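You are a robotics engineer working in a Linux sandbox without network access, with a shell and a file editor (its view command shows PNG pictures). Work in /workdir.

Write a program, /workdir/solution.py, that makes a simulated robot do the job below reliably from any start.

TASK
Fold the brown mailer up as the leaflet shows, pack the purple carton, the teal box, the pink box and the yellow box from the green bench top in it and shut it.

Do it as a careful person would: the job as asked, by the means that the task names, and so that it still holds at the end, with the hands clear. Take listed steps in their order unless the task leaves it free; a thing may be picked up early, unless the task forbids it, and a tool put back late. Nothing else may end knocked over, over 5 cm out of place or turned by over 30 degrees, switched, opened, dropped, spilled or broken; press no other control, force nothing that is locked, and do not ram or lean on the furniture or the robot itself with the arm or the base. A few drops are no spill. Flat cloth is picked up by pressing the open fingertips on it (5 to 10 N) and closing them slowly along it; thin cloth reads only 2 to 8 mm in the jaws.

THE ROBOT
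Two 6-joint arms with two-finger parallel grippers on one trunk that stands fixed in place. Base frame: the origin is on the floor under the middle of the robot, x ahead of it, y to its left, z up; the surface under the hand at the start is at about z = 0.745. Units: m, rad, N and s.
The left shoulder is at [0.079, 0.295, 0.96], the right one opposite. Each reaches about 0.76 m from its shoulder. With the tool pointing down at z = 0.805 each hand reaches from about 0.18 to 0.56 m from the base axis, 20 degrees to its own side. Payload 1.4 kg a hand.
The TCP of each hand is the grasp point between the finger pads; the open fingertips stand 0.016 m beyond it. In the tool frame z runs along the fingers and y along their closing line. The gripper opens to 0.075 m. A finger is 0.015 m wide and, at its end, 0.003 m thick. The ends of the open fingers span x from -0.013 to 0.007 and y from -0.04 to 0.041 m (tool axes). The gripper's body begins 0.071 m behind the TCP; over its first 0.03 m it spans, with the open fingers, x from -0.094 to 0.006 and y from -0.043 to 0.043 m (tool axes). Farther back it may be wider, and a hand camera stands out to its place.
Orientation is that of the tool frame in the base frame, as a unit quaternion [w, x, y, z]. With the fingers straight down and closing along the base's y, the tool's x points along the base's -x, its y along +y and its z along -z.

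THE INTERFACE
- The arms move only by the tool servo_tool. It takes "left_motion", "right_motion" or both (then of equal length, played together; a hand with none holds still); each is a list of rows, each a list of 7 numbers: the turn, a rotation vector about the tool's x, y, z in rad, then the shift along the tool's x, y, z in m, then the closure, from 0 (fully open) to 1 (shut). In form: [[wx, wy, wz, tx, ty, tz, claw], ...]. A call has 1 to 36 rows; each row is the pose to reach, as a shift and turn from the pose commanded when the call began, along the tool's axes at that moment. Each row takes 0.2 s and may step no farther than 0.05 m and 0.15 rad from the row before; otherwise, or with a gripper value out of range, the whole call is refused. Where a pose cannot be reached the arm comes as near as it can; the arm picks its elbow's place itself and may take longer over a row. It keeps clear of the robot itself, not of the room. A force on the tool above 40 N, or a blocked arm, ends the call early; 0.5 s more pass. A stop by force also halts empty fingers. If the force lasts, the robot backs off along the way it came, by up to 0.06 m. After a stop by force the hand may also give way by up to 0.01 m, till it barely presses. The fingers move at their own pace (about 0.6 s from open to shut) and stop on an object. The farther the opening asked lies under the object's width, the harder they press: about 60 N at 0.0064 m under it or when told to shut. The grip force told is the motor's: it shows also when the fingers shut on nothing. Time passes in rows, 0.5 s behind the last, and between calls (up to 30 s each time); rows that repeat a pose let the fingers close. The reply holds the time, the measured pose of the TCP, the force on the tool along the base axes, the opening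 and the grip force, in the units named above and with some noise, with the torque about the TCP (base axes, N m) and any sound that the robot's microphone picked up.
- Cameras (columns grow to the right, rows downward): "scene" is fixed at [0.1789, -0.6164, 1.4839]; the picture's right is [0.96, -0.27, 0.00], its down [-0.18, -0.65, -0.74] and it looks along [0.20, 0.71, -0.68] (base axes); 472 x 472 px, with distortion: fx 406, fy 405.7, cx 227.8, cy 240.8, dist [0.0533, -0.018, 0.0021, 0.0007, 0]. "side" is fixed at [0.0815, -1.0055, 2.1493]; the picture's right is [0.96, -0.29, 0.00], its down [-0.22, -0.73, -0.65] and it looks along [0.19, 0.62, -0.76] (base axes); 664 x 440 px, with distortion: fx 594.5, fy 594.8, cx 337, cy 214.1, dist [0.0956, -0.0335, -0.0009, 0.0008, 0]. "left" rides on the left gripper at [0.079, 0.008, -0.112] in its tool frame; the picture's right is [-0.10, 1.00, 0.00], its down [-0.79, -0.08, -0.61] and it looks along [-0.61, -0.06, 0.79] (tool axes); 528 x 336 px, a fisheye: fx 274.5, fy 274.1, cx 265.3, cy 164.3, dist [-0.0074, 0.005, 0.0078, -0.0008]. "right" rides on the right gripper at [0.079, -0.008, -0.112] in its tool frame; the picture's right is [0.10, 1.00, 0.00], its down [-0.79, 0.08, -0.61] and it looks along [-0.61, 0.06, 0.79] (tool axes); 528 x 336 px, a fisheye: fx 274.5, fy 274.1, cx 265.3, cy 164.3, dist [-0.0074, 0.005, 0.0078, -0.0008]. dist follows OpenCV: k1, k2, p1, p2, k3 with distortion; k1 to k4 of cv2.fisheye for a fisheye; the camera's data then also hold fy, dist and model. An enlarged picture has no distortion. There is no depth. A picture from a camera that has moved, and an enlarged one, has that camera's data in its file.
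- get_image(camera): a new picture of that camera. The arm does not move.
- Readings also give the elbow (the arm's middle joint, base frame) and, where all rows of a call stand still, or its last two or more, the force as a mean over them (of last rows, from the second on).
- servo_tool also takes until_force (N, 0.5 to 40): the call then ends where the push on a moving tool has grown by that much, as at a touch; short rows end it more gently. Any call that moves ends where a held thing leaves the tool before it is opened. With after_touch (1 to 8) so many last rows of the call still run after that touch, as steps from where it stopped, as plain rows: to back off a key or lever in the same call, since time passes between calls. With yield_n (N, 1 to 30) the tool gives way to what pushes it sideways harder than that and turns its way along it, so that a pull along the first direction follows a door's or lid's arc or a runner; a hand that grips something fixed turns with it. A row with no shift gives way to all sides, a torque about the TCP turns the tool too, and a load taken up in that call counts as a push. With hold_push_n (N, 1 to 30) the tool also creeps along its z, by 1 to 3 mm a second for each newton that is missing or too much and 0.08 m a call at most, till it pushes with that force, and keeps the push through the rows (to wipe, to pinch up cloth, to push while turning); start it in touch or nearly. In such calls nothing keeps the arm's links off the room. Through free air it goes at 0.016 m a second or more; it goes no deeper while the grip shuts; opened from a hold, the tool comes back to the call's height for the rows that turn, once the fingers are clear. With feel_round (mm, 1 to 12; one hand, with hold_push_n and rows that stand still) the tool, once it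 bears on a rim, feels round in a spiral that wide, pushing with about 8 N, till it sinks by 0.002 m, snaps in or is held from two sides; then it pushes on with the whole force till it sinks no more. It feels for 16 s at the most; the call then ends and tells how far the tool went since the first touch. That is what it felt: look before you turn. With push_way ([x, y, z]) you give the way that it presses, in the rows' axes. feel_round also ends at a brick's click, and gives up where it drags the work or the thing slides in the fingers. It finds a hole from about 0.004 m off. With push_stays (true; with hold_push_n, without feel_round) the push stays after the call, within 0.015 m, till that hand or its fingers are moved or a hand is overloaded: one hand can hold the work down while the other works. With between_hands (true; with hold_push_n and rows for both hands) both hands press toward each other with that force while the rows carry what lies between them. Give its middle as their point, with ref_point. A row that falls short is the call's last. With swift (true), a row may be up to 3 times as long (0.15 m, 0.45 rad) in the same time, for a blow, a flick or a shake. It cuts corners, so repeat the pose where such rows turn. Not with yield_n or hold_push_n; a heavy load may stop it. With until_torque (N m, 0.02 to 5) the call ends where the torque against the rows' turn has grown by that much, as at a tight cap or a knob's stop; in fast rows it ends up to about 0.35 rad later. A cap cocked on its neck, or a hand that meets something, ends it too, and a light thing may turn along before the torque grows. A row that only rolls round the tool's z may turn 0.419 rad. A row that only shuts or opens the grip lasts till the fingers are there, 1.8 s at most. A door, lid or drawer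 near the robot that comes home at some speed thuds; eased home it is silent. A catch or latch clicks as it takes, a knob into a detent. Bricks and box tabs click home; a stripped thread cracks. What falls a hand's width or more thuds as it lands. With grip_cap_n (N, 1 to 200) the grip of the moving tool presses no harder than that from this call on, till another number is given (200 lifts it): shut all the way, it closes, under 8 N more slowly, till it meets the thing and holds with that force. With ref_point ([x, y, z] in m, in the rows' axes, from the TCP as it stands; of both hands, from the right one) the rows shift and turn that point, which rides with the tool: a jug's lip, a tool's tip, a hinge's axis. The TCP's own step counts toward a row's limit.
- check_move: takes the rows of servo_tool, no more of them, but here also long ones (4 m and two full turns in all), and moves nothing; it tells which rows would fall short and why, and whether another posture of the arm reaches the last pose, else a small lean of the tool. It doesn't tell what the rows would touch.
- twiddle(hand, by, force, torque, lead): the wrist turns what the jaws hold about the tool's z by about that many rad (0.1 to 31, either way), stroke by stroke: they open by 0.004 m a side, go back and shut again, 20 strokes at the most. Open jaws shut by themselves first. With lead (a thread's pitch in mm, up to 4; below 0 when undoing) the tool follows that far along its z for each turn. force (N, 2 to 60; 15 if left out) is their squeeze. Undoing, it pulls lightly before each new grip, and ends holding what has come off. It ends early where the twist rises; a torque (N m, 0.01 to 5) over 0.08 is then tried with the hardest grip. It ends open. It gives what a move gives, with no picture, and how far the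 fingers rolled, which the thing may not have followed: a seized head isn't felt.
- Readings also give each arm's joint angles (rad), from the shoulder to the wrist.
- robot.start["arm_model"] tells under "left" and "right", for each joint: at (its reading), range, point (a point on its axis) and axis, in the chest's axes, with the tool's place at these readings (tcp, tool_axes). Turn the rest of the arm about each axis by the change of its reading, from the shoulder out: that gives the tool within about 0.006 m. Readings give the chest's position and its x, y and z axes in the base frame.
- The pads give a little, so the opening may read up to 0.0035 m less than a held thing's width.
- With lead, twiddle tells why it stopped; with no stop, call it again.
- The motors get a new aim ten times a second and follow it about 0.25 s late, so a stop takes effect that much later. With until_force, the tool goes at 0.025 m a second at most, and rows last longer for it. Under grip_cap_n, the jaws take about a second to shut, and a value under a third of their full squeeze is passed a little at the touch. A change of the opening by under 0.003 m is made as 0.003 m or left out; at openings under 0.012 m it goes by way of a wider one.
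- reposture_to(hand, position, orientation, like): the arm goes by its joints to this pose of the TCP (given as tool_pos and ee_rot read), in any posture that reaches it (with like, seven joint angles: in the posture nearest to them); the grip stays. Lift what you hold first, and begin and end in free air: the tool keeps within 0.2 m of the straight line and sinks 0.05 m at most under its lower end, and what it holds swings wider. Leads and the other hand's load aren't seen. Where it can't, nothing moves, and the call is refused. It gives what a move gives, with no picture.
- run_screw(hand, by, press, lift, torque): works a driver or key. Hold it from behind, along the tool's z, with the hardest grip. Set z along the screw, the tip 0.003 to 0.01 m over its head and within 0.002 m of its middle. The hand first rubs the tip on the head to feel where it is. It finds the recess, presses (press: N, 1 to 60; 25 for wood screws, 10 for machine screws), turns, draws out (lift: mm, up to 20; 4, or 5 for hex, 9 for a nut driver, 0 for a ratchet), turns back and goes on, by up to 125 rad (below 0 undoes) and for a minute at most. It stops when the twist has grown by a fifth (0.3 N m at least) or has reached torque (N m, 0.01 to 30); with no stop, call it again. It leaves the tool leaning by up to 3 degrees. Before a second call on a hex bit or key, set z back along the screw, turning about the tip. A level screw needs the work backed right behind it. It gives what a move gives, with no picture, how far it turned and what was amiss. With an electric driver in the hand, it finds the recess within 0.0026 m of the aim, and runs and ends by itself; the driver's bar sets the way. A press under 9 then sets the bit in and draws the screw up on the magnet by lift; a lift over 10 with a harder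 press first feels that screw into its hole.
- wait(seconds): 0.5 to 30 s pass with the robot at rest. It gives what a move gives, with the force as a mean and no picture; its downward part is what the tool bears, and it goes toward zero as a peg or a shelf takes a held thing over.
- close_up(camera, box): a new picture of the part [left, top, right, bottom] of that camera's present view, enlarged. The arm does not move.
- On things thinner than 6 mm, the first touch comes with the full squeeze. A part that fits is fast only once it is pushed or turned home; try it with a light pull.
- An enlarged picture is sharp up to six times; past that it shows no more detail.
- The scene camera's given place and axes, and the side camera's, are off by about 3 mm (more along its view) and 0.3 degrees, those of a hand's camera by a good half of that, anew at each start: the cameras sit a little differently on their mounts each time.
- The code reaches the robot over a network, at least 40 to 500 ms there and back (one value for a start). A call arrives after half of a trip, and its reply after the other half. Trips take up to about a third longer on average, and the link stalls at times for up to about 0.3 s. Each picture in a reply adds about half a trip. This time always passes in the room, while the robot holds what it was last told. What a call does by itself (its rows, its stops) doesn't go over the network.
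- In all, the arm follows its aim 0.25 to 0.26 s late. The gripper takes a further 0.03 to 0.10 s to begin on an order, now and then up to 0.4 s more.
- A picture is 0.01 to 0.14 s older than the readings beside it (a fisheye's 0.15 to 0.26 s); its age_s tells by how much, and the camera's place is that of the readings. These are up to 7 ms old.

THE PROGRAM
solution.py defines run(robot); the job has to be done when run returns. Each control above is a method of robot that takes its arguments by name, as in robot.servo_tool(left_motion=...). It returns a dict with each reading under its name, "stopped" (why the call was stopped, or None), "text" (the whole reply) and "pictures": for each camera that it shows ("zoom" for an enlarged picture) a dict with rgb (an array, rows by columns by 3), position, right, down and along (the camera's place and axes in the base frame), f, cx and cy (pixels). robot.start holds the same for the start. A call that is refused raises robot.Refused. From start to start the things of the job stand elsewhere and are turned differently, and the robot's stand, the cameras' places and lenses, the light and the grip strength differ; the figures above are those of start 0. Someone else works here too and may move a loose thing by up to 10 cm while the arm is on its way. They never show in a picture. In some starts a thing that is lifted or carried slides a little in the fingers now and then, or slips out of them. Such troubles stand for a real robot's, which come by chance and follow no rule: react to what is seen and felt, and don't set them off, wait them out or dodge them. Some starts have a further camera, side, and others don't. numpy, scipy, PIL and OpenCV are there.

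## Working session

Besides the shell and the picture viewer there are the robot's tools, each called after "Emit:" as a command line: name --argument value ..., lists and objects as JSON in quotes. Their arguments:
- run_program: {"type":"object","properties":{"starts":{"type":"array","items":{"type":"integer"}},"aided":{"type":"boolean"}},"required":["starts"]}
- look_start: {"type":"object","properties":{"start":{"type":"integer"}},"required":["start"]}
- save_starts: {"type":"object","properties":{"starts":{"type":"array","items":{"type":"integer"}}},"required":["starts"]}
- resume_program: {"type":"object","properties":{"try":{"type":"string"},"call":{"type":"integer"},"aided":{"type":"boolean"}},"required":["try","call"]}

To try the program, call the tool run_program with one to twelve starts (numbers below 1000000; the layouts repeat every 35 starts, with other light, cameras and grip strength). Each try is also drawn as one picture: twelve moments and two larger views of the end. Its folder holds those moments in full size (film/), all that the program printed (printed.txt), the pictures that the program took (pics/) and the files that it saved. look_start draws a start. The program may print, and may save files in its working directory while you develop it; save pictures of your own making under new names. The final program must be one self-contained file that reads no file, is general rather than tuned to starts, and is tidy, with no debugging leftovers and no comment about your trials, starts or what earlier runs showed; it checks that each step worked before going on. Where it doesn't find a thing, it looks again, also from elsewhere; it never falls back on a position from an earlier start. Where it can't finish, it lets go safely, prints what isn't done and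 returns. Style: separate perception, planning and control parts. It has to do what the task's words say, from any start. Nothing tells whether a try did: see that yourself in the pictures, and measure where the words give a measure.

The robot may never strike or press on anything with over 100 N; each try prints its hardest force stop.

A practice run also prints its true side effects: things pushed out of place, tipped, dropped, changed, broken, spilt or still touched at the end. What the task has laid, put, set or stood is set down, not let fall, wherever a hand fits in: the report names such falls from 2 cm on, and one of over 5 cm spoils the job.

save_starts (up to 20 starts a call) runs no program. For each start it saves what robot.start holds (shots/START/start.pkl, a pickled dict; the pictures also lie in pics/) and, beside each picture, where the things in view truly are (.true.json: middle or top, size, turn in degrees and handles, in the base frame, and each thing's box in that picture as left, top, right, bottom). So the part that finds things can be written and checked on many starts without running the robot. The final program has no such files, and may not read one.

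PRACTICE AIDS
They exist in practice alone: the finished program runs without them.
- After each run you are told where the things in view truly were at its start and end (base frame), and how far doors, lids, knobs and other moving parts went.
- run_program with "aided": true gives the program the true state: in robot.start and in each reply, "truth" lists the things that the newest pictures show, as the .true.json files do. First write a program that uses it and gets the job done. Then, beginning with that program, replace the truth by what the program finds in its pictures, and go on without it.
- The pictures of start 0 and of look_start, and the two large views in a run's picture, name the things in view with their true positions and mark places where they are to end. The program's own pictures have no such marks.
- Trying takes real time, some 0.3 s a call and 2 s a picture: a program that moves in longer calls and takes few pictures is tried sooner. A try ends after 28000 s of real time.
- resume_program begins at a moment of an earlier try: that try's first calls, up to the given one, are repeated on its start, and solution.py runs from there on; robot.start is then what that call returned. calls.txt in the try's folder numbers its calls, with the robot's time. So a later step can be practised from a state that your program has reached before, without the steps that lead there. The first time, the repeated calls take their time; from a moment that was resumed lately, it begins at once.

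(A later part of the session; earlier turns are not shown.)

```bash
cd /workdir; cat src/6_job.py
```

```text
# ======================================================================================
# The job
# ======================================================================================

class Job:
    """The steps of the job. Each looks whether it has worked, and tries again if not."""

    def __init__(self, robot):
        self.rig = Rig(robot)
        self.hands = self.rig.hands
        self.eyes = Eyes(robot, self.hands)
        self.boxes = {name: Box(name, size) for name, size in BOX_SIZES.items()}
        self.place, self.bench, self.carrier = None, None, None
        self.angles = dict.fromkeys(PANELS, 0.0)

    def steps(self):
        return [("find the mailer and the boxes", self.survey),
                ("clear the boxes out of the way", self.clear_bench),
                ("raise the front wall", self.raise_front_wall),
                ("raise the back wall", self.raise_back_wall),
                ("fold the ears in", self.fold_ears),
                ("roll the side walls in", self.roll_sides),
                ("pack the boxes", self.pack),
                ("fold the lid's flaps and shut it", self.shut_lid)]

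    # ---- Shared means ----------------------------------------------------------------

    def move(self, **arguments):
        """Moves in the mailer's frame."""
        self.rig.move(self.place, **arguments)

    def aim(self, hand):
        """The hand's present target in the mailer's frame."""
        return self.hands[hand].aim.moved(inverse(self.place))

    def until(self, done, action, trouble, tries=3, unsure=None):
        """Repeats an action until it has worked."""
        for _ in range(tries):
            if done():
                return
            try:
                action()
            except Failed as failure:
                print(f"Trying again: {failure}.")
                self.let_go()
                if unsure is not None:
                    self.look(HANDS, unsure)
        if not done():
            raise Failed(trouble)

    def let_go(self):
        """Sets down what is carried, opens both hands and takes them away."""
        if self.carrier:
            hand, height = self.carrier
            self.carrier, aim = None, self.hands[hand].aim
            self.rig.move(**{hand: [aim.shifted(z=height - aim.tip[2, 3])]}, speed=50)
        self.rig.move(**{name: [hand.aim.relaxed()] for name, hand in self.hands.items()}, grip=200)
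        for name, hand in self.hands.items():
            free = hand.aim.opened(min(WIDEST, max(hand.width + 12, 28)))
            if hand.aim.tip[2, 3] < 920:
                self.rig.move(**{name: [free, free, free.backed(60)]})
            self.rig.move(**{name: [resting(name)]})

    def look(self, hands, unsure=None):
        """Measures the mailer's place, and the angles in `unsure`, with free hands and fixed cameras."""
        unsure = unsure or {}
        away = {hand: [watching(hand)] for hand in hands if apart(self.hands[hand].aim.tip, watching(hand).tip)[0] > 1}
        if away:
            self.rig.move(**away, speed=220, hold=1)
        cameras = [*hands, *self.eyes.fixed]
        for wide in (False, True):
            if wide:
                yaws = bench_place(self.place)[2] + np.arange(-60, 61, 10)
                self.place = search_mailer([self.eyes.whole(camera) for camera in cameras], self.angles, yaws)
            points = carried(self.place, folded(OUTLINES, self.angles))
            views = [self.eyes.close(camera, points) for camera in cameras]
            place, angles, misfit = fit_mailer(views, self.place, self.angles, unsure)
            if misfit < .05:
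                break
        if misfit > .15:
            raise Failed("the mailer does not look as it should")
        self.place, self.angles = place, angles

    def grasp(self, hand, target, opening, widths, lead=70):
        """Comes in along the fingers, shuts them and checks what they hold."""
        wide = target.opened(opening)
        self.move(**{hand: [wide.backed(lead), wide.backed(25), wide]}, hold=1)
        self.rig.settle(hand)
        self.shut(hand, widths)

    def shut(self, hand, widths):
        self.rig.move(**{hand: [self.hands[hand].aim.opened(0)]}, hold=3, grip=200)
        if not widths[0] < self.hands[hand].width < widths[1]:
            raise Failed(f"the {hand} hand has missed its hold")

    def release(self, hand, opening=30, lead=70):
        slack = self.hands[hand].aim.relaxed()
        free = slack.opened(opening)
        self.rig.move(**{hand: [slack, free, free, free.backed(lead), resting(hand).opened(opening)]})

    def bring(self, hand, hold, place, weight):
        """Slides the mailer, held so, to a place and presses it on the bench there."""
        self.rig.move(place, **{hand: [hold.shifted(z=2)]}, speed=80)
        self.place = place
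        self.move(**{hand: [hold, hold.pressing(-weight * Z)]}, hold=1)

    def push_over(self, hand, target_at, stages, holder):
        """Pushes a panel over in stages, fitting the force to how far the fingers trail."""
        extra, ends = 0, [*stages, stages[-1], stages[-1]]
        for start, end in zip(ends, ends[1:]):
            path = [target_at(angle, extra) for angle in np.linspace(start, end, int((end - start) / 8) + 2)[1:]]
            self.move(**{hand: path, OTHER[hand]: [holder(target) for target in path]}, speed=50, hold=1)
            way = self.place[:3, :3] @ unit(target_at(end, 5).force)
            lag = (self.hands[hand].aim.tip - self.hands[hand].tip)[:3, 3] @ way
            if end == stages[-1] and lag < 2:
                break
            extra = np.clip(extra + .9 * lag / self.hands[hand].softness(way), -3, 5)
        return extra

    # ---- Finding things --------------------------------------------------------------

    def survey(self):
        for _ in range(3):
            if self.calibrate():
                break
        else:
            raise Failed("the flat mailer was not found")
        views = []
        for postures in zip(*[surveying(hand) for hand in HANDS]):
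            self.rig.move(**{hand: [posture] for hand, posture in zip(HANDS, postures)}, speed=220, hold=1)
            views += [self.eyes.whole(hand) for hand in HANDS]
        self.bench = measure_bench(views)
        self.calibrate_fixed_cameras()
        for box in self.boxes.values():
            if not self.locate(box, views):
                self.find(box)

    def calibrate(self):
        """Finds the blank, and from views of it the errors of both arms' readings."""
        self.rig.move(**{hand: surveying(hand)[:1] for hand in HANDS}, hold=1)
        views = [self.eyes.whole(camera) for camera in (*HANDS, *self.eyes.fixed)]
        blank = search_mailer(views, {}, np.arange(-180, 180, 10))
        blank = fit_mailer(views, blank, {}, {})[0]
        sightings = {hand: [] for hand in HANDS}
        for postures in zip(*[[watching(hand), *calibrating(hand, blank), watching(hand)] for hand in HANDS]):
            self.rig.move(**{hand: [posture] for hand, posture in zip(HANDS, postures)}, speed=200, hold=1)
            for name, hand in self.hands.items():
                view = self.eyes.whole(name)
                camera = fit_camera(view, blank, aim_camera(view, blank) if len(sightings[name]) < 3 else view.place, 1)
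                if camera is not None:
                    seen = camera @ inverse(view.place) @ hand.tip @ hand.arm.mount(hand.arm.errors)
                    sightings[name].append((hand.links, seen))
                    hand.arm.calibrate(sightings[name])
        # What both arms' feet have in common is the error of the blank's first place.
        feet = [hand.arm.foot(hand.arm.errors) for hand in self.hands.values()]
        self.place = on_bench(*bench_place(inverse(between(*feet, .5)) @ blank))
        good = True
        for name, hand in self.hands.items():
            pairs = [(joints, self.place @ inverse(blank) @ seen) for joints, seen in sightings[name]]
            if len(pairs) >= 7:
                misses = hand.arm.calibrate(pairs)
                pairs = [pair for pair, miss in zip(pairs, misses) if miss < max(2, 2.5 * np.median(misses))]
            if len(pairs) < 7 or hand.arm.calibrate(pairs).max() > 3:
                hand.arm.errors, good = 0 * hand.arm.errors, False
        return good

    def calibrate_fixed_cameras(self):
        """Corrects the fixed cameras against the blank, and gives up those that see too little of it."""
        cameras, self.eyes.fixed = self.eyes.fixed, {}
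        self.look(HANDS)
        self.rig.move(**{hand: surveying(hand)[-1:] for hand in HANDS}, speed=220)
        self.eyes.fixed = cameras
        for camera in list(cameras):
            view = self.eyes.close(camera, carried(self.place, BORDER))
            place = fit_camera(view, self.place, aim_camera(view, self.place), .3)
            if place is None:
                del cameras[camera]
            else:
                cameras[camera] = place @ inverse(view.place) @ cameras[camera]

    def ground_at(self, point):
        """The height of what lies on the bench at a point: the blank or nothing."""
        local = carried(inverse(self.place), point)
        flat = ["base"] if self.angles["back"] > 30 else PANELS
        return CARD if any(depth_in(PANELS[name][1], local) > 0 for name in flat) else 0

    def locate(self, box, views, near=None):
        point = search_box(views, box, near)
        place = None if point is None else fit_box(views, box, point, self.ground_at(point))
        if place is not None:
            box.place = place
        return place is not None

    def find(self, box):
        """Looks for a box all over the bench, from ever lower."""
        for drop in (0, 50):
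            for postures in zip(*[[watching(hand), *surveying(hand)] for hand in HANDS]):
                self.rig.move(**{hand: [posture.shifted(z=-drop * (self.angles["back"] < 30))]
                                 for hand, posture in zip(HANDS, postures)}, speed=220, hold=1)
                if self.locate(box, [self.eyes.whole(camera) for camera in (*HANDS, *self.eyes.fixed)]):
                    return self.rig.move(**{hand: [resting(hand)] for hand in HANDS}, speed=220)
        raise Failed(f"the {box.name} was not found")

    # ---- Moving the boxes ------------------------------------------------------------

    def others(self, box):
        return [other for other in self.boxes.values() if other is not box and not other.packed]

    def hover(self, hand, box, grasp):
        """Looks at a box from over its grasp. Tells whether it still lies where it was."""
        target, was = Target(box.place @ grasp, WIDEST).backed(HOVER), box.place
        here = self.hands[hand].aim
        self.rig.move(**{hand: [here.shifted(z=max(0, 830 - here.tip[2, 3])).opened(WIDEST), target]}, speed=200, hold=1)
        if not self.locate(box, [self.eyes.whole(hand)], was[:2, 3]):
            self.find(box)
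            return False
        turn = wrapped(bench_place(box.place)[2] - bench_place(was)[2], 180)
        box.place = pose(was[:3, :3] @ rotation(Z * np.radians(turn)), box.place[:3, 3])
        return length((box.place - was)[:3, 3]) < 15 and abs(turn) < 12

    def pick(self, hand, box, grasp, squared, width):
        """Grips a box. Returns the tip's pose in the box's frame."""
        target = Target(box.place @ grasp, WIDEST)
        self.rig.move(**{hand: [target.backed(30), target]}, speed=90, hold=1)
        self.rig.settle(hand)
        self.rig.move(**{hand: [target.opened(0)]}, hold=6, grip=25)
        if not width - 5 < self.hands[hand].width < width + 2.5:
            self.rig.move(**{hand: [target, target, target.backed(HOVER)]}, grip=200)
            raise Slipped(f"the {box.name} is not in the jaws")
        miss = (inverse(target.tip) @ self.hands[hand].tip)[:3, 3]
        self.carrier = hand, target.tip[2, 3]
        return squared @ shift(miss[0], 0, miss[2])

    def set_down(self, hand, target, room):
        """Lowers what is carried until it stands, and leaves it there."""
        self.rig.move(**{hand: [target.shifted(z=3), target.shifted(z=-1).pressing(-2 * Z)]}, speed=40, hold=1,
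                      carrying=True)
        if (self.hands[hand].tip - target.tip)[2, 3] > 3:
            self.rig.move(**{hand: [target.shifted(z=-2).pressing(-5 * Z)]}, hold=1, carrying=True)
        free, self.carrier = target.opened(min(WIDEST, self.hands[hand].width + room)), None
        self.rig.move(**{hand: [free, free, free, free.backed(30), free.backed(HOVER + 15)]}, speed=110, grip=200)

    def transfer(self, hand, box, places):
        """Takes a box to one of the places. Tells whether it has."""
        for _ in range(4):
            plan = plan_transfer(self.hands[hand].arm, box, self.others(box), places)
            if plan is None:
                return False
            grasp, squared, width, place = plan
            if self.hover(hand, box, grasp):
                held = Target(self.pick(hand, box, grasp, squared, width))
                place = on_bench(*bench_place(place), self.ground_at(place[:3, 3]))
                height, start = carrying_height(box, place, self.others(box)), self.hands[hand].aim
                try:
                    self.rig.move(**{hand: [start.shifted(z=height), held.moved(place).shifted(z=height)]},
                                  speed=130, carrying=True)
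                    self.set_down(hand, held.moved(place), 30)
                except Slipped:
                    self.carrier, place = None, self.hands[hand].tip @ inverse(held.tip)
                    raise
                finally:
                    box.place = on_bench(*bench_place(place), self.ground_at(place[:3, 3]))
                return True
        return False

    def park(self, box):
        """Takes a box to the bench's left end, by way of the middle if need be."""
        relay = [on_bench(RELAY[0] + dx, RELAY[1], yaw) for dx in (0, 40) for yaw in range(-180, 180, 15)]
        for _ in range(6):
            hand = "left" if box.place[1, 3] > RELAY[1] - 50 else "right"
            if self.hands[OTHER[hand]].aim.tip[2, 3] < 920:
                self.rig.move(**{OTHER[hand]: [resting(OTHER[hand])]}, speed=220)
            try:
                if hand == "left" and self.transfer(hand, box, parking_places(
                        self.hands[hand].arm, box, self.others(box), self.bench)):
                    return
                self.transfer(hand, box, relay)
            except Failed as failure:
                print(f"Trying again: {failure}.")
                self.let_go()
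        raise Failed(f"the {box.name} could not be moved")

    def clear_bench(self):
        def distance(box):
            return length(box.place[:2, 3] - self.hands["left" if box.place[1, 3] > 0 else "right"].arm.shoulder[:2])

        for box in sorted(self.boxes.values(), key=lambda box: (box.place[1, 3] < 0, distance(box))):
            self.park(box)
        self.rig.move(**{hand: [resting(hand)] for hand in HANDS}, speed=220)
< truncated lines 290-362 >
...5, 110, 143) if a > start + 10]], holder)
        self.rig.wait(12)
        path = [front_push(angle, max(0, (6 + extra) * (angle - 88) / 55)) for angle in (135, 125, 115, 105, 95, 85, 70)]
        self.move(right=path, left=[holder(target) for target in path], speed=40, hold=1)
        self.move(right=[fingertip((75, -115, 125), (20, -60, 90)), resting("right").moved(inverse(self.place))])
        self.move(left=[HOLDING_DOWN.pressing(-2 * Z), HOLDING_DOWN.shifted(z=15), HOLDING_DOWN.shifted(z=110)], speed=120)
        self.angles["front"] = 82

    def raise_back_wall(self):
        unsure = {"front": (45, 110), "back": (-3, 100)}

        def attempt():
            self.turn_back_wall()
            self.look(HANDS, unsure)

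        self.until(lambda: self.angles["back"] > 52, attempt, "the back wall does not stand", 3, unsure)

    def turn_back_wall(self):
        """The right hand props the blank up, and the left takes the back wall and turns it over."""
        start, front = work_place(self.bench), self.angles["front"]
        self.rig.move(left=[resting("left")])
        self.grasp("right", front_hold(front), 40, (1, 5), 55)
        self.rig.move(start, right=[front_hold(front).shifted(z=3)], speed=80)
        self.rig.move(propped(start, 24), right=[front_hold(front - 5.5)], speed=100, spin=29, hold=1)
        try:
            self.rig.move(propped(start, 24), left=[back_hold(0, 20, -185, 95).opened(60), back_hold(0).opened(60)], hold=1)
            self.shut("left", (1, 8))
        except Failed:
            self.release("left", 60)
            self.rig.move(start, right=[front_hold(front)], speed=100, spin=29)
            self.place = start
            raise
        self.release("right", 40, 50)
        self.rig.move(left=[back_turn(start, angle) for angle in np.linspace(0, 138, 19)[1:]], speed=80, spin=29, hold=1)
        self.rig.wait(15)
        self.place = on_bench(418, 35, -88)
        self.rig.move(on_bench(420, 40, -88), left=[back_hold(angle).pressing(-(1 + (angle - 85) / 27) * Z)
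                                                    for angle in (125, 110, 95, 85)], spin=23, hold=1)
        self.release("left", 30, 60)
        self.angles["back"] = 68

    # ---- The ears and side walls -----------------------------------------------------

    def fold_ears(self):
        for hand in HANDS:
            ears = [f"{hand} front ear", f"{hand} back ear"]
            unsure = {"front": (45, 110), "back": (40, 100), **dict.fromkeys(ears, (-20, 130))}

            def attempt():
                self.hold_front_wall(OTHER[hand])
                self.look([hand], {"back": (40, 100)})
                for wall, ear in zip(("front", "back"), ears):
                    if self.angles[ear] < 60:
                        self.fold_ear(hand, wall)
                self.rig.move(**{hand: [resting(hand)]})
                self.release(OTHER[hand])
                self.look(HANDS, unsure)

            self.until(lambda: min(self.angles[ear] for ear in ears) >= 60, attempt, f"a {hand} ear stands out", 4, unsure)

    def hold_front_wall(self, hand):
        [[taken], [upright]] = [for_hand(hand, [handle(angle)])[hand] for angle in (self.angles["front"], 90)]
        self.rig.move(**{hand: [resting(hand)]}, speed=220)
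        self.grasp(hand, taken, 40, (1, 5), 85)
        self.bring(hand, upright, FOLD_PLACE, 14)
        self.angles["front"] = 90

    def fold_ear(self, hand, wall):
        ear, wall_angle, top = f"{hand} {wall} ear", self.angles[wall], 148
        start = max(0, self.angles[ear])
        ready, leaving = ear_push(wall, wall_angle, start, 0, 14), ear_push(wall, wall_angle, 55, 0)
        self.move(**for_hand(hand, [ready.shifted(60, 0, 90), ready.shifted(50, 0, 10), ready]))
        self.move(**for_hand(hand, [ear_push(wall, wall_angle, angle) for angle in np.linspace(start, top, 15)]), speed=60, hold=6)
        self.move(**for_hand(hand, [ear_push(wall, wall_angle, angle, max(0, (angle - 80) / (top - 80)))
                                    for angle in np.linspace(top, 55, 7)[1:]]), speed=50)
        self.move(**for_hand(hand, [leaving.shifted(50, 0, 10), leaving.shifted(70, 0, 80)]))
        self.angles[ear] = 82

    def roll_sides(self):
        for hand in ("right", "left"):
            unsure = {f"{hand} outer": (-3, 95), f"{hand} top": (-3, 100), f"{hand} inner": (-3, 110),
                      "front": (45, 100), "back": (40, 100)}

            def attempt():
                self.roll_side(hand, *(self.hold_back_ear() if hand == "right" else self.hold_right_wall()))
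                self.release(OTHER[hand])
                self.look(HANDS, unsure)

            self.until(lambda: self.angles[f"{hand} inner"] > 75 and self.angles[f"{hand} outer"] > 80, attempt,
                       f"the {hand} side wall is not locked", 3, unsure)

    def hold_back_ear(self):
        """The left hand pulls the back wall upright by its ear. Returns the hold and the far edge."""
        self.rig.move(left=[resting("left")], speed=220)
        self.grasp("left", ear_hold(self.angles["back"], self.angles["left back ear"]).mirrored(), 40, (1, 5))
        hold = ear_hold(90, 88).mirrored()
        self.bring("left", hold, FOLD_PLACE, 4)
        self.angles.update({"back": 90, "left back ear": 88})
        self.look(["right"], {"back": (70, 100)})
        return hold, -240

    def hold_right_wall(self):
        self.rig.move(right=[resting("right")], speed=220)
        self.grasp("right", side_hold(45), 34, (6.5, 12), 80)
        hold = Target(inverse(self.place) @ self.hands["right"].tip, 0)
        self.bring("right", hold, FOLD_PLACE, 8)
        self.look(["left"])
        return hold, 99

    def roll_side(self, hand, hold, far_edge):
        """The holding hand tips the side up; the other gets under it and rolls it over the ears."""
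        holder = OTHER[hand]
        tipped = turn_about(far_edge * X, Y, np.sign(far_edge) * np.degrees(56 / (242 + abs(far_edge))))
        self.move(**{holder: [hold, hold.moved(tipped)]},
                  **for_hand(hand, [side_jaws(np.array([275, -10, height]), 60, 0) for height in (90, 14)]))
        self.move(**for_hand(hand, [side_jaws(np.array([215, -10, 14]), 60, 0)]), speed=80, hold=1)
        self.move(**{holder: [hold, hold.pressing(-9 * Z)]}, **for_hand(hand, [side_roll(18, 6)]), speed=50, hold=1)
        self.move(**for_hand(hand, [side_roll(outer, outer * 8 / 15 - 1) for outer in range(30, 91, 15)]), speed=60, hold=1)
        self.move(**for_hand(hand, [side_roll(90, curl, np.interp(curl, (48, 90, 120, 165), (30, 42, 42, 20)))
                                    for curl in (60, 75, 90, 105, 120, 135, 145, 155, 165)]), speed=60, hold=1)
        self.move(**for_hand(hand, [side_hold(38, 14)]), hold=4, grip=200)
        for height, grip in ((38, 15), (28, 15), (18, 13), (8, 10)):
            self.move(**for_hand(hand, [side_hold(height, 14).pressing(-1.6 * grip * Z)]), speed=12, hold=2, grip=grip)
            if "click" in self.rig.heard:
                break
        self.move(**for_hand(hand, [side_hold(height + 4, 14)]), grip=200)
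        self.release(hand, 24, 110)
        self.angles.update({f"{hand} outer": 90, f"{hand} top": 85, f"{hand} inner": 95, f"{hand} front ear": 90,
                            f"{hand} back ear": 90, "front": 88, "back": 88})

    # ---- Packing ---------------------------------------------------------------------

    def pack(self):
        if apart(self.place, FOLD_PLACE)[0] > 20 or apart(self.place, FOLD_PLACE)[1] > 10:
            self.hold_right_wall()
            self.release("right")
        for name in PACKING:
            box = self.boxes[name]
            self.until(lambda: box.packed, lambda: self.pack_box(box), f"the {name} is not in the mailer", 5)
        self.rig.move(left=[resting("left")], speed=220)

    def pack_box(self, box):
        arm, others = self.hands["left"].arm, self.others(box)
        choices = [(arm.margins([box.place @ grasp])[0], index) for index, grasp in enumerate(packing_grasps(box))
                   if can_take(arm, [box.place], grasp, others, .06)[0]]
        if not choices:
            return self.park(box)
        if max(choices)[1]:
            box.place = box.place @ turn_about(np.zeros(3), Z, 180)
        grasp = packing_grasps(box)[0]
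        if not self.hover("left", box, grasp):
            return None
        self.look(["right"])
        held = Target(self.pick("left", box, grasp, grasp, box.size[1]))
        goal, start = held.moved(self.place @ packed_pose(box)), self.hands["left"].aim
        above = goal.backed(85)
        beside = above.shifted(*self.place[:3, :3] @ (-165 - PACKING[box.name][0], 0, 0))
        try:
            low = carrying_height(box, beside.tip, others)
            self.rig.move(left=[start.shifted(z=low), beside.shifted(z=start.tip[2, 3] + low + 5 - beside.tip[2, 3]),
                                beside, above], speed=130, hold=1, carrying=True)
            self.rig.move(left=[goal.backed(32)], speed=70, hold=1, carrying=True)
            self.rig.settle("left")
            self.set_down("left", goal, 9)
        except Slipped:
            self.carrier = None
            print(f"The {box.name} has slipped.")
        box.packed = self.shows_inside(box, above)
        if not box.packed:
            self.let_go()
            self.find(box)
        return None

    def shows_inside(self, box, above):
        self.rig.move(left=[above.opened(WIDEST).shifted(z=25)], hold=1)
        point = search_box([self.eyes.whole("left")], box, self.place[:2, 3], 40)
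        self.rig.move(left=[above.shifted(*self.place[:3, :3] @ (-200, 0, 25))], speed=200)
        return point is not None and (np.abs(carried(inverse(self.place), point)[:2]) < (85, 55)).all()

    # ---- The lid ---------------------------------------------------------------------

    def shut_lid(self):
        unsure = {"lid": (-10, 95), "tuck": (-5, 150), "left wing": (-5, 140), "right wing": (-5, 140)}

        def attempt():
            self.look(HANDS, unsure)
            self.hold_right_wall()
            self.fold_wing("left")
            self.release("right")
            self.rig.move(left=[self.hands["left"].aim.pressing(-6 * Z)], hold=1)
            self.angles["left wing"] = 172
            self.look(["right"], {"lid": (-12, 12)})
            self.fold_tuck()
            self.fold_wing("right")
            self.leave_wing("right")
            self.angles["right wing"] = 93
            self.look(["right"], {"lid": (-12, 12), "tuck": (-5, 110), "right wing": (-5, 140)})
            self.close_lid()
            self.look(HANDS, {"lid": (-10, 95)})

        self.until(lambda: self.angles["lid"] > 85, attempt, "the lid is not shut", 1)

    def fold_wing(self, hand):
        """Folds a wing flat against the lid, and ends pinching both."""
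        ready = wing_push(0, 0, 14).opened(0)
        self.rig.move(**{hand: [resting(hand).opened(0)]}, speed=220)
        self.move(**for_hand(hand, [ready.backed(50), ready]))
        self.move(**for_hand(hand, [wing_push(angle) for angle in range(0, 151, 15)]), speed=60, hold=1)
        self.move(**for_hand(hand, [WING_PINCH]), hold=3, grip=200)
        if not 4 < self.hands[hand].width < 8:
            raise Failed(f"the {hand} wing is not folded")

    def leave_wing(self, hand, frame=np.eye(4), lever=40):
        path = [wing_push(angle, max(0, (angle - 97) / 53), lever=lever).moved(frame) for angle in range(165, 70, -15)]
        self.move(**for_hand(hand, path), speed=50)
        self.rig.move(**{hand: [self.hands[hand].aim.backed(70), resting(hand)]})

    def fold_tuck(self):
        pinch = self.aim("left").relaxed()

        def target_at(angle, extra):
            return tuck_push(angle, np.interp(angle, (0, 30, 90, 130), (0, 2.6, 3.8, 4.6)) + extra)

        def holder(push):
            return pinch.pressing(-.5 * push.force * (1, 1, 0) - 6 * Z)

        ready = tuck_push(0, 0, 12)
        self.move(right=[ready.shifted(x=140), ready])
        self.push_over("right", target_at, [0, 45, 90, 125], holder)
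        path = [tuck_push(angle, max(0, (angle - 68) / 13)) for angle in range(115, 45, -13)]
        self.move(right=path, left=[holder(target) for target in path], speed=50)
        self.move(right=[path[-1].shifted(z=15), path[-1].shifted(x=170, z=15)])
        self.angles["tuck"] = 63

    def close_lid(self):
        """The left hand tips the lid; the right squeezes the tuck in, guides it home and presses."""
        pinch, tipped = self.aim("left").relaxed(), 42
        self.move(left=[pinch.moved(lid_turn(angle)).pressing(-6 * Z) for angle in np.linspace(6, tipped, 6)],
                  speed=50, spin=17, hold=1)

        def tuck_jaws(angle, force, gap=0):
            push = force * inward("tuck", {**WALLS_UP, "lid": tipped, "tuck": angle})
            return lid_jaws(on_lid("tuck", tipped, angle, 44, gap), 7, np.interp(angle, (80, 105), (68, 58)), force=push)

        start = min(self.angles["tuck"], 75)
        ready = tuck_jaws(start, 0, 22)
        self.move(right=[ready.shifted(170, 0, 30), ready])
        self.move(right=[tuck_jaws(start, 0, 2), tuck_jaws(80, 1.2), tuck_jaws(92, 2.2), tuck_jaws(105, 3)], speed=50, hold=1)
        self.move(right=[tuck_jaws(105, 0).pressing(-3 * Z).opened(36)], hold=5, grip=14)
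        span = max(self.hands["right"].width, 40)
        self.leave_wing("left", lid_turn(tipped), 26)
        reach = span / 2 / sind(32.5)
        self.move(right=[lid_jaws(on_lid("tuck", lid, 115, reach), lid - 32.5, span, force=-2.5 * Z).opened(36)
                         for lid in (46, 52, 58, 66, 69)], speed=40, spin=17, hold=1)

        def pressing(lid, slope, opening, force, gap=0):
            return lid_jaws(on_lid("lid", lid, 90, reach, gap), slope, min(opening, WIDEST), True, -force * Z)

        self.move(right=[pressing(70, 28, span + 4, 3), pressing(71, 20, span + 10, 3), pressing(72, 8, span + 18, 3),
                         pressing(73, 0, WIDEST, 3)], speed=40, spin=17, hold=1, grip=200)
        self.move(right=[pressing(lid, 0, WIDEST, force) for lid, force in ((80, 3), (90, 5), (90, 14))],
                  speed=40, spin=17, hold=2)
        self.move(right=[pressing(90, 0, WIDEST, 0, gap) for gap in (0, 15, 120)])
        self.angles.update({"lid": 90, "tuck": 90, "left wing": 92, "right wing": 92})


def run(robot):
    job = Job(robot)
    steps = job.steps()
    for index, (_, step) in enumerate(steps):
        try:
            step()
        except (Failed, robot.Refused) as failure:
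            print(f"Stopped: {failure}. Not done: {'; '.join(name for name, _ in steps[index:])}.")
            try:
                job.let_go()
            except (Failed, robot.Refused) as further:
                print(f"The hands could not be taken clear: {further}.")
            return
    print("The mailer is folded, packed and shut.")
```

```bash
cd /workdir; sed -n 285,366p src/6_job.py; cat tools/dry.py; cat tools/last.sh tools/show.sh; ls shots/24 shots/24/pics; cat shots/24/pics/*scene*.true.json | head -c 3000
```

```text
            return length(box.place[:2, 3] - self.hands["left" if box.place[1, 3] > 0 else "right"].arm.shoulder[:2])

        for box in sorted(self.boxes.values(), key=lambda box: (box.place[1, 3] < 0, distance(box))):
            self.park(box)
        self.rig.move(**{hand: [resting(hand)] for hand in HANDS}, speed=220)

    # ---- The front and back walls ----------------------------------------------------

    def slide_blank(self):
        goal = work_place(self.bench)

        def there():
            distance, angle = apart(self.place, goal)
            return distance < 12 and angle < 6

        def stroke():
            end = next_slide(self.place, goal, self.bench)
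            paths = {name: sliding(hand.arm, self.place, end, self.bench) for name, hand in self.hands.items()}
            self.rig.move(**{hand: [path[0].shifted(z=80), path[0].shifted(z=22)] for hand, path in paths.items()})
            self.rig.move(**{hand: [path[0].shifted(z=7), path[0].relaxed(), path[0].relaxed().pressing(-3 * Z), path[0]]
                             for hand, path in paths.items()}, speed=40, hold=1)
            self.rig.move(**paths, speed=60)
            self.rig.move(**{hand: [path[-1].shifted(z=1).pressing(-2 * Z), path[-1].shifted(z=15), path[-1].shifted(z=70)]
                             for hand, path in paths.items()}, speed=100)
            self.place = between(self.place, end, .8)
            self.look(HANDS)

        self.until(there, stroke, "the blank would not slide into place", 14, {})

    def raise_front_wall(self):
        unsure = {"front": (-2, 110)}

        def attempt():
            if self.angles["front"] < 7:
                self.slide_blank()
                self.lift_front_edge()
            else:
                self.push_front_wall()
            self.look(HANDS, unsure)

        self.look(HANDS)
        self.until(lambda: self.angles["front"] > 62, attempt, "the front wall does not stand", 9, unsure)

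    def lift_front_edge(self):
        """Pinches the front wall between its crease and its edge, and tips it up."""
        self.move(left=[spanning_front(0, WIDEST, height=height) for height in (90, 20, 14)])
        self.move(left=[spanning_front(0, WIDEST, height=6)], speed=50, hold=1)
        self.move(left=[spanning_front(0, WIDEST, height=5)], from_reading=True, hold=1)
        self.move(left=[spanning_front(0, WIDEST, *forces) for forces in ((0, 0), (2, 0), (4, 2), (11, 7), (11, 7), (16, 2))],
                  speed=20, hold=1)
        self.move(left=[spanning_front(0, FRONT_DEPTH + 3, 16, 2).opened(FRONT_DEPTH - 6)], hold=6, grip=12)
        span = self.hands["left"].width
        self.move(left=[spanning_front(angle, span, 18, -min(4, angle / 6)).opened(span - 6)
                        for angle in np.linspace(7, 33, 4)], spin=41, hold=1)
        self.move(left=[spanning_front(angle, span, 18).opened(span - 6) for angle in (33, 26, 20)], spin=9)
        self.move(left=[spanning_front(20, span + 1, 16).opened(WIDEST), spanning_front(20, WIDEST, 2),
                        spanning_front(20, WIDEST, height=10), spanning_front(13, WIDEST, height=25),
                        spanning_front(0, WIDEST, height=90)], spin=23, speed=80, grip=200)
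        self.angles["front"] = 12

    def push_front_wall(self):
        """The left hand holds the base down while the right pushes the wall well past upright."""
        start = min(self.angles["front"], 60)

        def target_at(angle, extra):
            force = np.interp(angle, (12, 30, 90, 143), (0, 3.5, 5, 6)) + extra
            return front_push(angle, force * np.clip((angle - start) / 20, 0, 1))

        def holder(push):
            return HOLDING_DOWN.pressing(-.6 * push.force * (1, 1, 0) - 20 * Z)

        ready = front_push(start, 0).shifted(y=-21)
        self.move(left=[HOLDING_DOWN.shifted(z=90), HOLDING_DOWN.shifted(z=24)], right=[resting("right").moved(inverse(self.place))])
        self.move(left=[HOLDING_DOWN.shifted(z=7), HOLDING_DOWN, HOLDING_DOWN.pressing(-3 * Z), holder(ready)], speed=40, hold=1)
        self.move(right=[ready.shifted(z=85), ready.shifted(z=22)])
        self.move(right=[ready], speed=50, hold=1)
        self.rig.settle("right")
        extra = self.push_over("right", target_at, [start, *[a for a in (40, 75, 110, 143) if a > start + 10]], holder)
        self.rig.wait(12)
        path = [front_push(angle, max(0, (6 + extra) * (angle - 88) / 55)) for angle in (135, 125, 115, 105, 95, 85, 70)]
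        self.move(right=path, left=[holder(target) for target in path], speed=40, hold=1)
        self.move(right=[fingertip((75, -115, 125), (20, -60, 90)), resting("right").moved(inverse(self.place))])
import sys,os,runpy; sys.path.insert(0,'/workdir/dev')
from arm import *
class Mock:
    class Refused(Exception): pass
    def __init__(s,n,state=None):
        s.start=pickle.load(open(f'/workdir/shots/{n}/start.pkl','rb'));s.kin={h:Kin(s.start['arm_model'][h]) for h in H}
        s.C={h:read_pose(s.start,h) for h in H};s.q={h:np.array(s.start[h+'_joint angles'])[J] for h in H};s.t=0;s.w={h:.075 for h in H};s.pics=s.start['pictures']
        if state:
            s.C=dict(state['C']);s.q=dict(state['qd']);s.start=s.reply()
    def reply(s):
        r={'stopped':None,'text':'click','heard':0,'t':round(s.t,1)}
        for h in H:
            T=s.kin[h].fk(s.q[h]);w=Ro.from_matrix(T[:3,:3]).as_quat()
            r.update({h+'_tool_pos':T[:3,3],h+'_ee_rot':[w[3],*w[:3]],h+'_wrist_force':[0,0,0],h+'_grip_force':0,h+'_grip_width':s.w[h],h+'_joint angles':np.insert(s.q[h],2,0)})
        return r
    def servo_tool(s,**kw):
        for h in H:
            if h+'_motion' not in kw: continue
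            rows=kw[h+'_motion'];assert 1<=len(rows)<=36;C=s.C[h]
            for r in rows:
                T=C@pose(rot(r[:3]),r[3:6]);D=inv(s.C[h])@T;assert np.linalg.norm(D[:3,3])<=.05 and np.linalg.norm(rvec(D[:3,:3]))<=.15
                s.C[h]=T;q,_=s.kin[h].ik(T,s.q[h]);s.q[h]=np.clip(s.q[h],q-FRIC_P,q+FRIC_N);s.w[h]=.075*(1-r[6])
        s.t+=len(rows)*.2+.7
        return s.reply()
    def wait(s,seconds): return s.reply()
    def close_up(s,**k): return {'pictures':{'zoom':s.pics['scene']}}
    def get_image(s,camera): return {'pictures':{camera:s.pics[camera]}}
if __name__=='__main__':
    os.makedirs('/tmp/dry',exist_ok=True);os.chdir('/tmp/dry')
    m=runpy.run_path('/workdir/solution.py')
    st=load_state(*m['RESUME']) if m.get('RESUME') else None
    m['run'](Mock(int(sys.argv[1]),st))
    L=open('log.txt').read().split('\n');print('\n'.join([l for l in L if '!!' in l or len(sys.argv)>2]+L[-2:]))
ls -dt /workdir/runs/*/ | head -1
cd /workdir; rm -f v/a.png; R=$(sh tools/last.sh); python3 - $R/log.txt <<'P'
import sys,re
last={}
for l in open(sys.argv[1]):
    l=re.sub(r' R\([^)]*\)','',l.rstrip());l=re.sub(r' r\(-?[012] -?[012] -?[012]\)','',l)
    def f(m):
        k,v=m.group(1),float(m.group(2));o=last.get(k,0)
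        if abs(v-o)<1.5: return ''
        last[k]=v;return f' {k}={v:.0f}'
    l=re.sub(r' (\w+)=(-?[\d.]+)',f,l);print(l.replace('front','f').replace('back','b').replace(', 0.746]',']'))
P
python3 tools/mont.py v/a.png ${1:-4} ${2:-0.8} $(ls $R/pics/*${3:-zoom}.png | grep -v /000_)
shots/24:
pics
start.pkl

shots/24/pics:
000_left.json
000_left.png
000_left.true.json
000_right.json
000_right.png
000_right.true.json
000_scene.json
000_scene.png
000_scene.true.json
000_side.json
000_side.png
000_side.true.json
{"time_s": 0.0, "things": [{"name": "brown mailer", "centre": [0.458, -0.006, 0.746], "size": [0.196, 0.118, 0.003], "yaw": -87.0, "tilt": 0, "foot_top_z": [0.745, 0.748], "box": [169, 246, 243, 332]}, {"name": "purple carton", "centre": [0.341, -0.218, 0.759], "size": [0.028, 0.082, 0.028], "yaw": -82.0, "tilt": 0, "foot_top_z": [0.745, 0.773], "box": [139, 372, 188, 408]}, {"name": "brown mailer inside", "top": [0.462, -0.006, 0.748], "size": [0.152, 0.091], "yaw": -87.0}, {"name": "teal box", "centre": [0.63, -0.205, 0.753], "size": [0.04, 0.056, 0.016], "yaw": -29.0, "tilt": 0, "foot_top_z": [0.745, 0.761], "box": [297, 333, 322, 367]}, {"name": "pink box", "centre": [0.526, 0.39, 0.753], "size": [0.042, 0.062, 0.017], "yaw": -1.0, "tilt": 0, "foot_top_z": [0.745, 0.762], "box": [191, 154, 210, 175]}, {"name": "yellow box", "centre": [0.625, 0.235, 0.753], "size": [0.038, 0.052, 0.016], "yaw": 108.0, "tilt": 0, "foot_top_z": [0.745, 0.761], "box": [236, 187, 260, 207]}, {"name": "brown mailer right front ear", "centre": [0.373, -0.132, 0.746], "handles": [[0.378, -0.153, 0.746]], "moves": "turns", "axis": [-1.0, -0.05, 0.0], "pivot": [0.37, -0.106, 0.746], "now": -0.0, "shut_open": [90.0, 0.0], "box": [156, 331, 192, 362]}, {"name": "brown mailer front wall", "centre":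 [0.366, -0.011, 0.746], "moves": "turns", "axis": [-0.05, 1.0, 0.0], "pivot": [0.399, -0.009, 0.746], "now": 0.0, "shut_open": [90.0, 0.0], "box": [143, 259, 188, 339]}, {"name": "brown mailer right outer wall", "centre": [0.465, -0.139, 0.746], "moves": "turns", "axis": [-1.0, -0.05, 0.0], "pivot": [0.463, -0.104, 0.746], "now": -0.0, "shut_open": [90.0, 0.0], "box": [189, 317, 254, 363]}, {"name": "brown mailer right wall top", "centre": [0.467, -0.176, 0.746], "moves": "turns", "axis": [-1.0, -0.05, 0.0], "pivot": [0.467, -0.172, 0.746], "now": 0.0, "shut_open": [90.0, 0.0], "box": [198, 346, 253, 365]}, {"name": "brown mailer left front ear", "centre": [0.36, 0.11, 0.746], "handles": [[0.363, 0.131, 0.746]], "moves": "turns", "axis": [1.0, 0.05, 0.0], "pivot": [0.359, 0.083, 0.746], "now": -0.0, "shut_open": [90.0, 0.0], "box": [140, 242, 168, 264]}, {"name": "brown mailer right inner wall", "centre": [0.469, -0.213, 0.746], "handles": [[0.471, -0.238, 0.746]], "moves": "turns", "axis": [-1.0, -0.05, 0.0], "pivot": [0.467, -0.179, 0.746], "now": 0.0, "shut_open": [90.0, 0.0], "box": [198, 350, 263, 399]}, {"name": "brown mailer left outer wall", "centre": [0.451, 0.126, 0.746], "moves": "turns", "axis": [1.0, 0.05, 0.0], "pivot": [0.453, 0.092, 0.746], "now": -0.0, "shut_open": [90.0, 0.0], "box": [163, 225, 218, 258]}, {"name": "brown mailer right back ear", "centre": [0.556, -0.123, 0.746], "handles": [[0.553, -0.143, 0.746]], "moves": "turns", "axis": [-1.0, -0.05, 0.0], "pivot": [0.557, -0.096, 0.746], "now": 0.0, "shut_open": [90.0, 0.0], "box": [244, 308, 276, 338]}, {"name": "brown mailer back wall", "centre": [0.551, -0.001, 0.746], "moves": "turns", "axis": [0.05, 
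```

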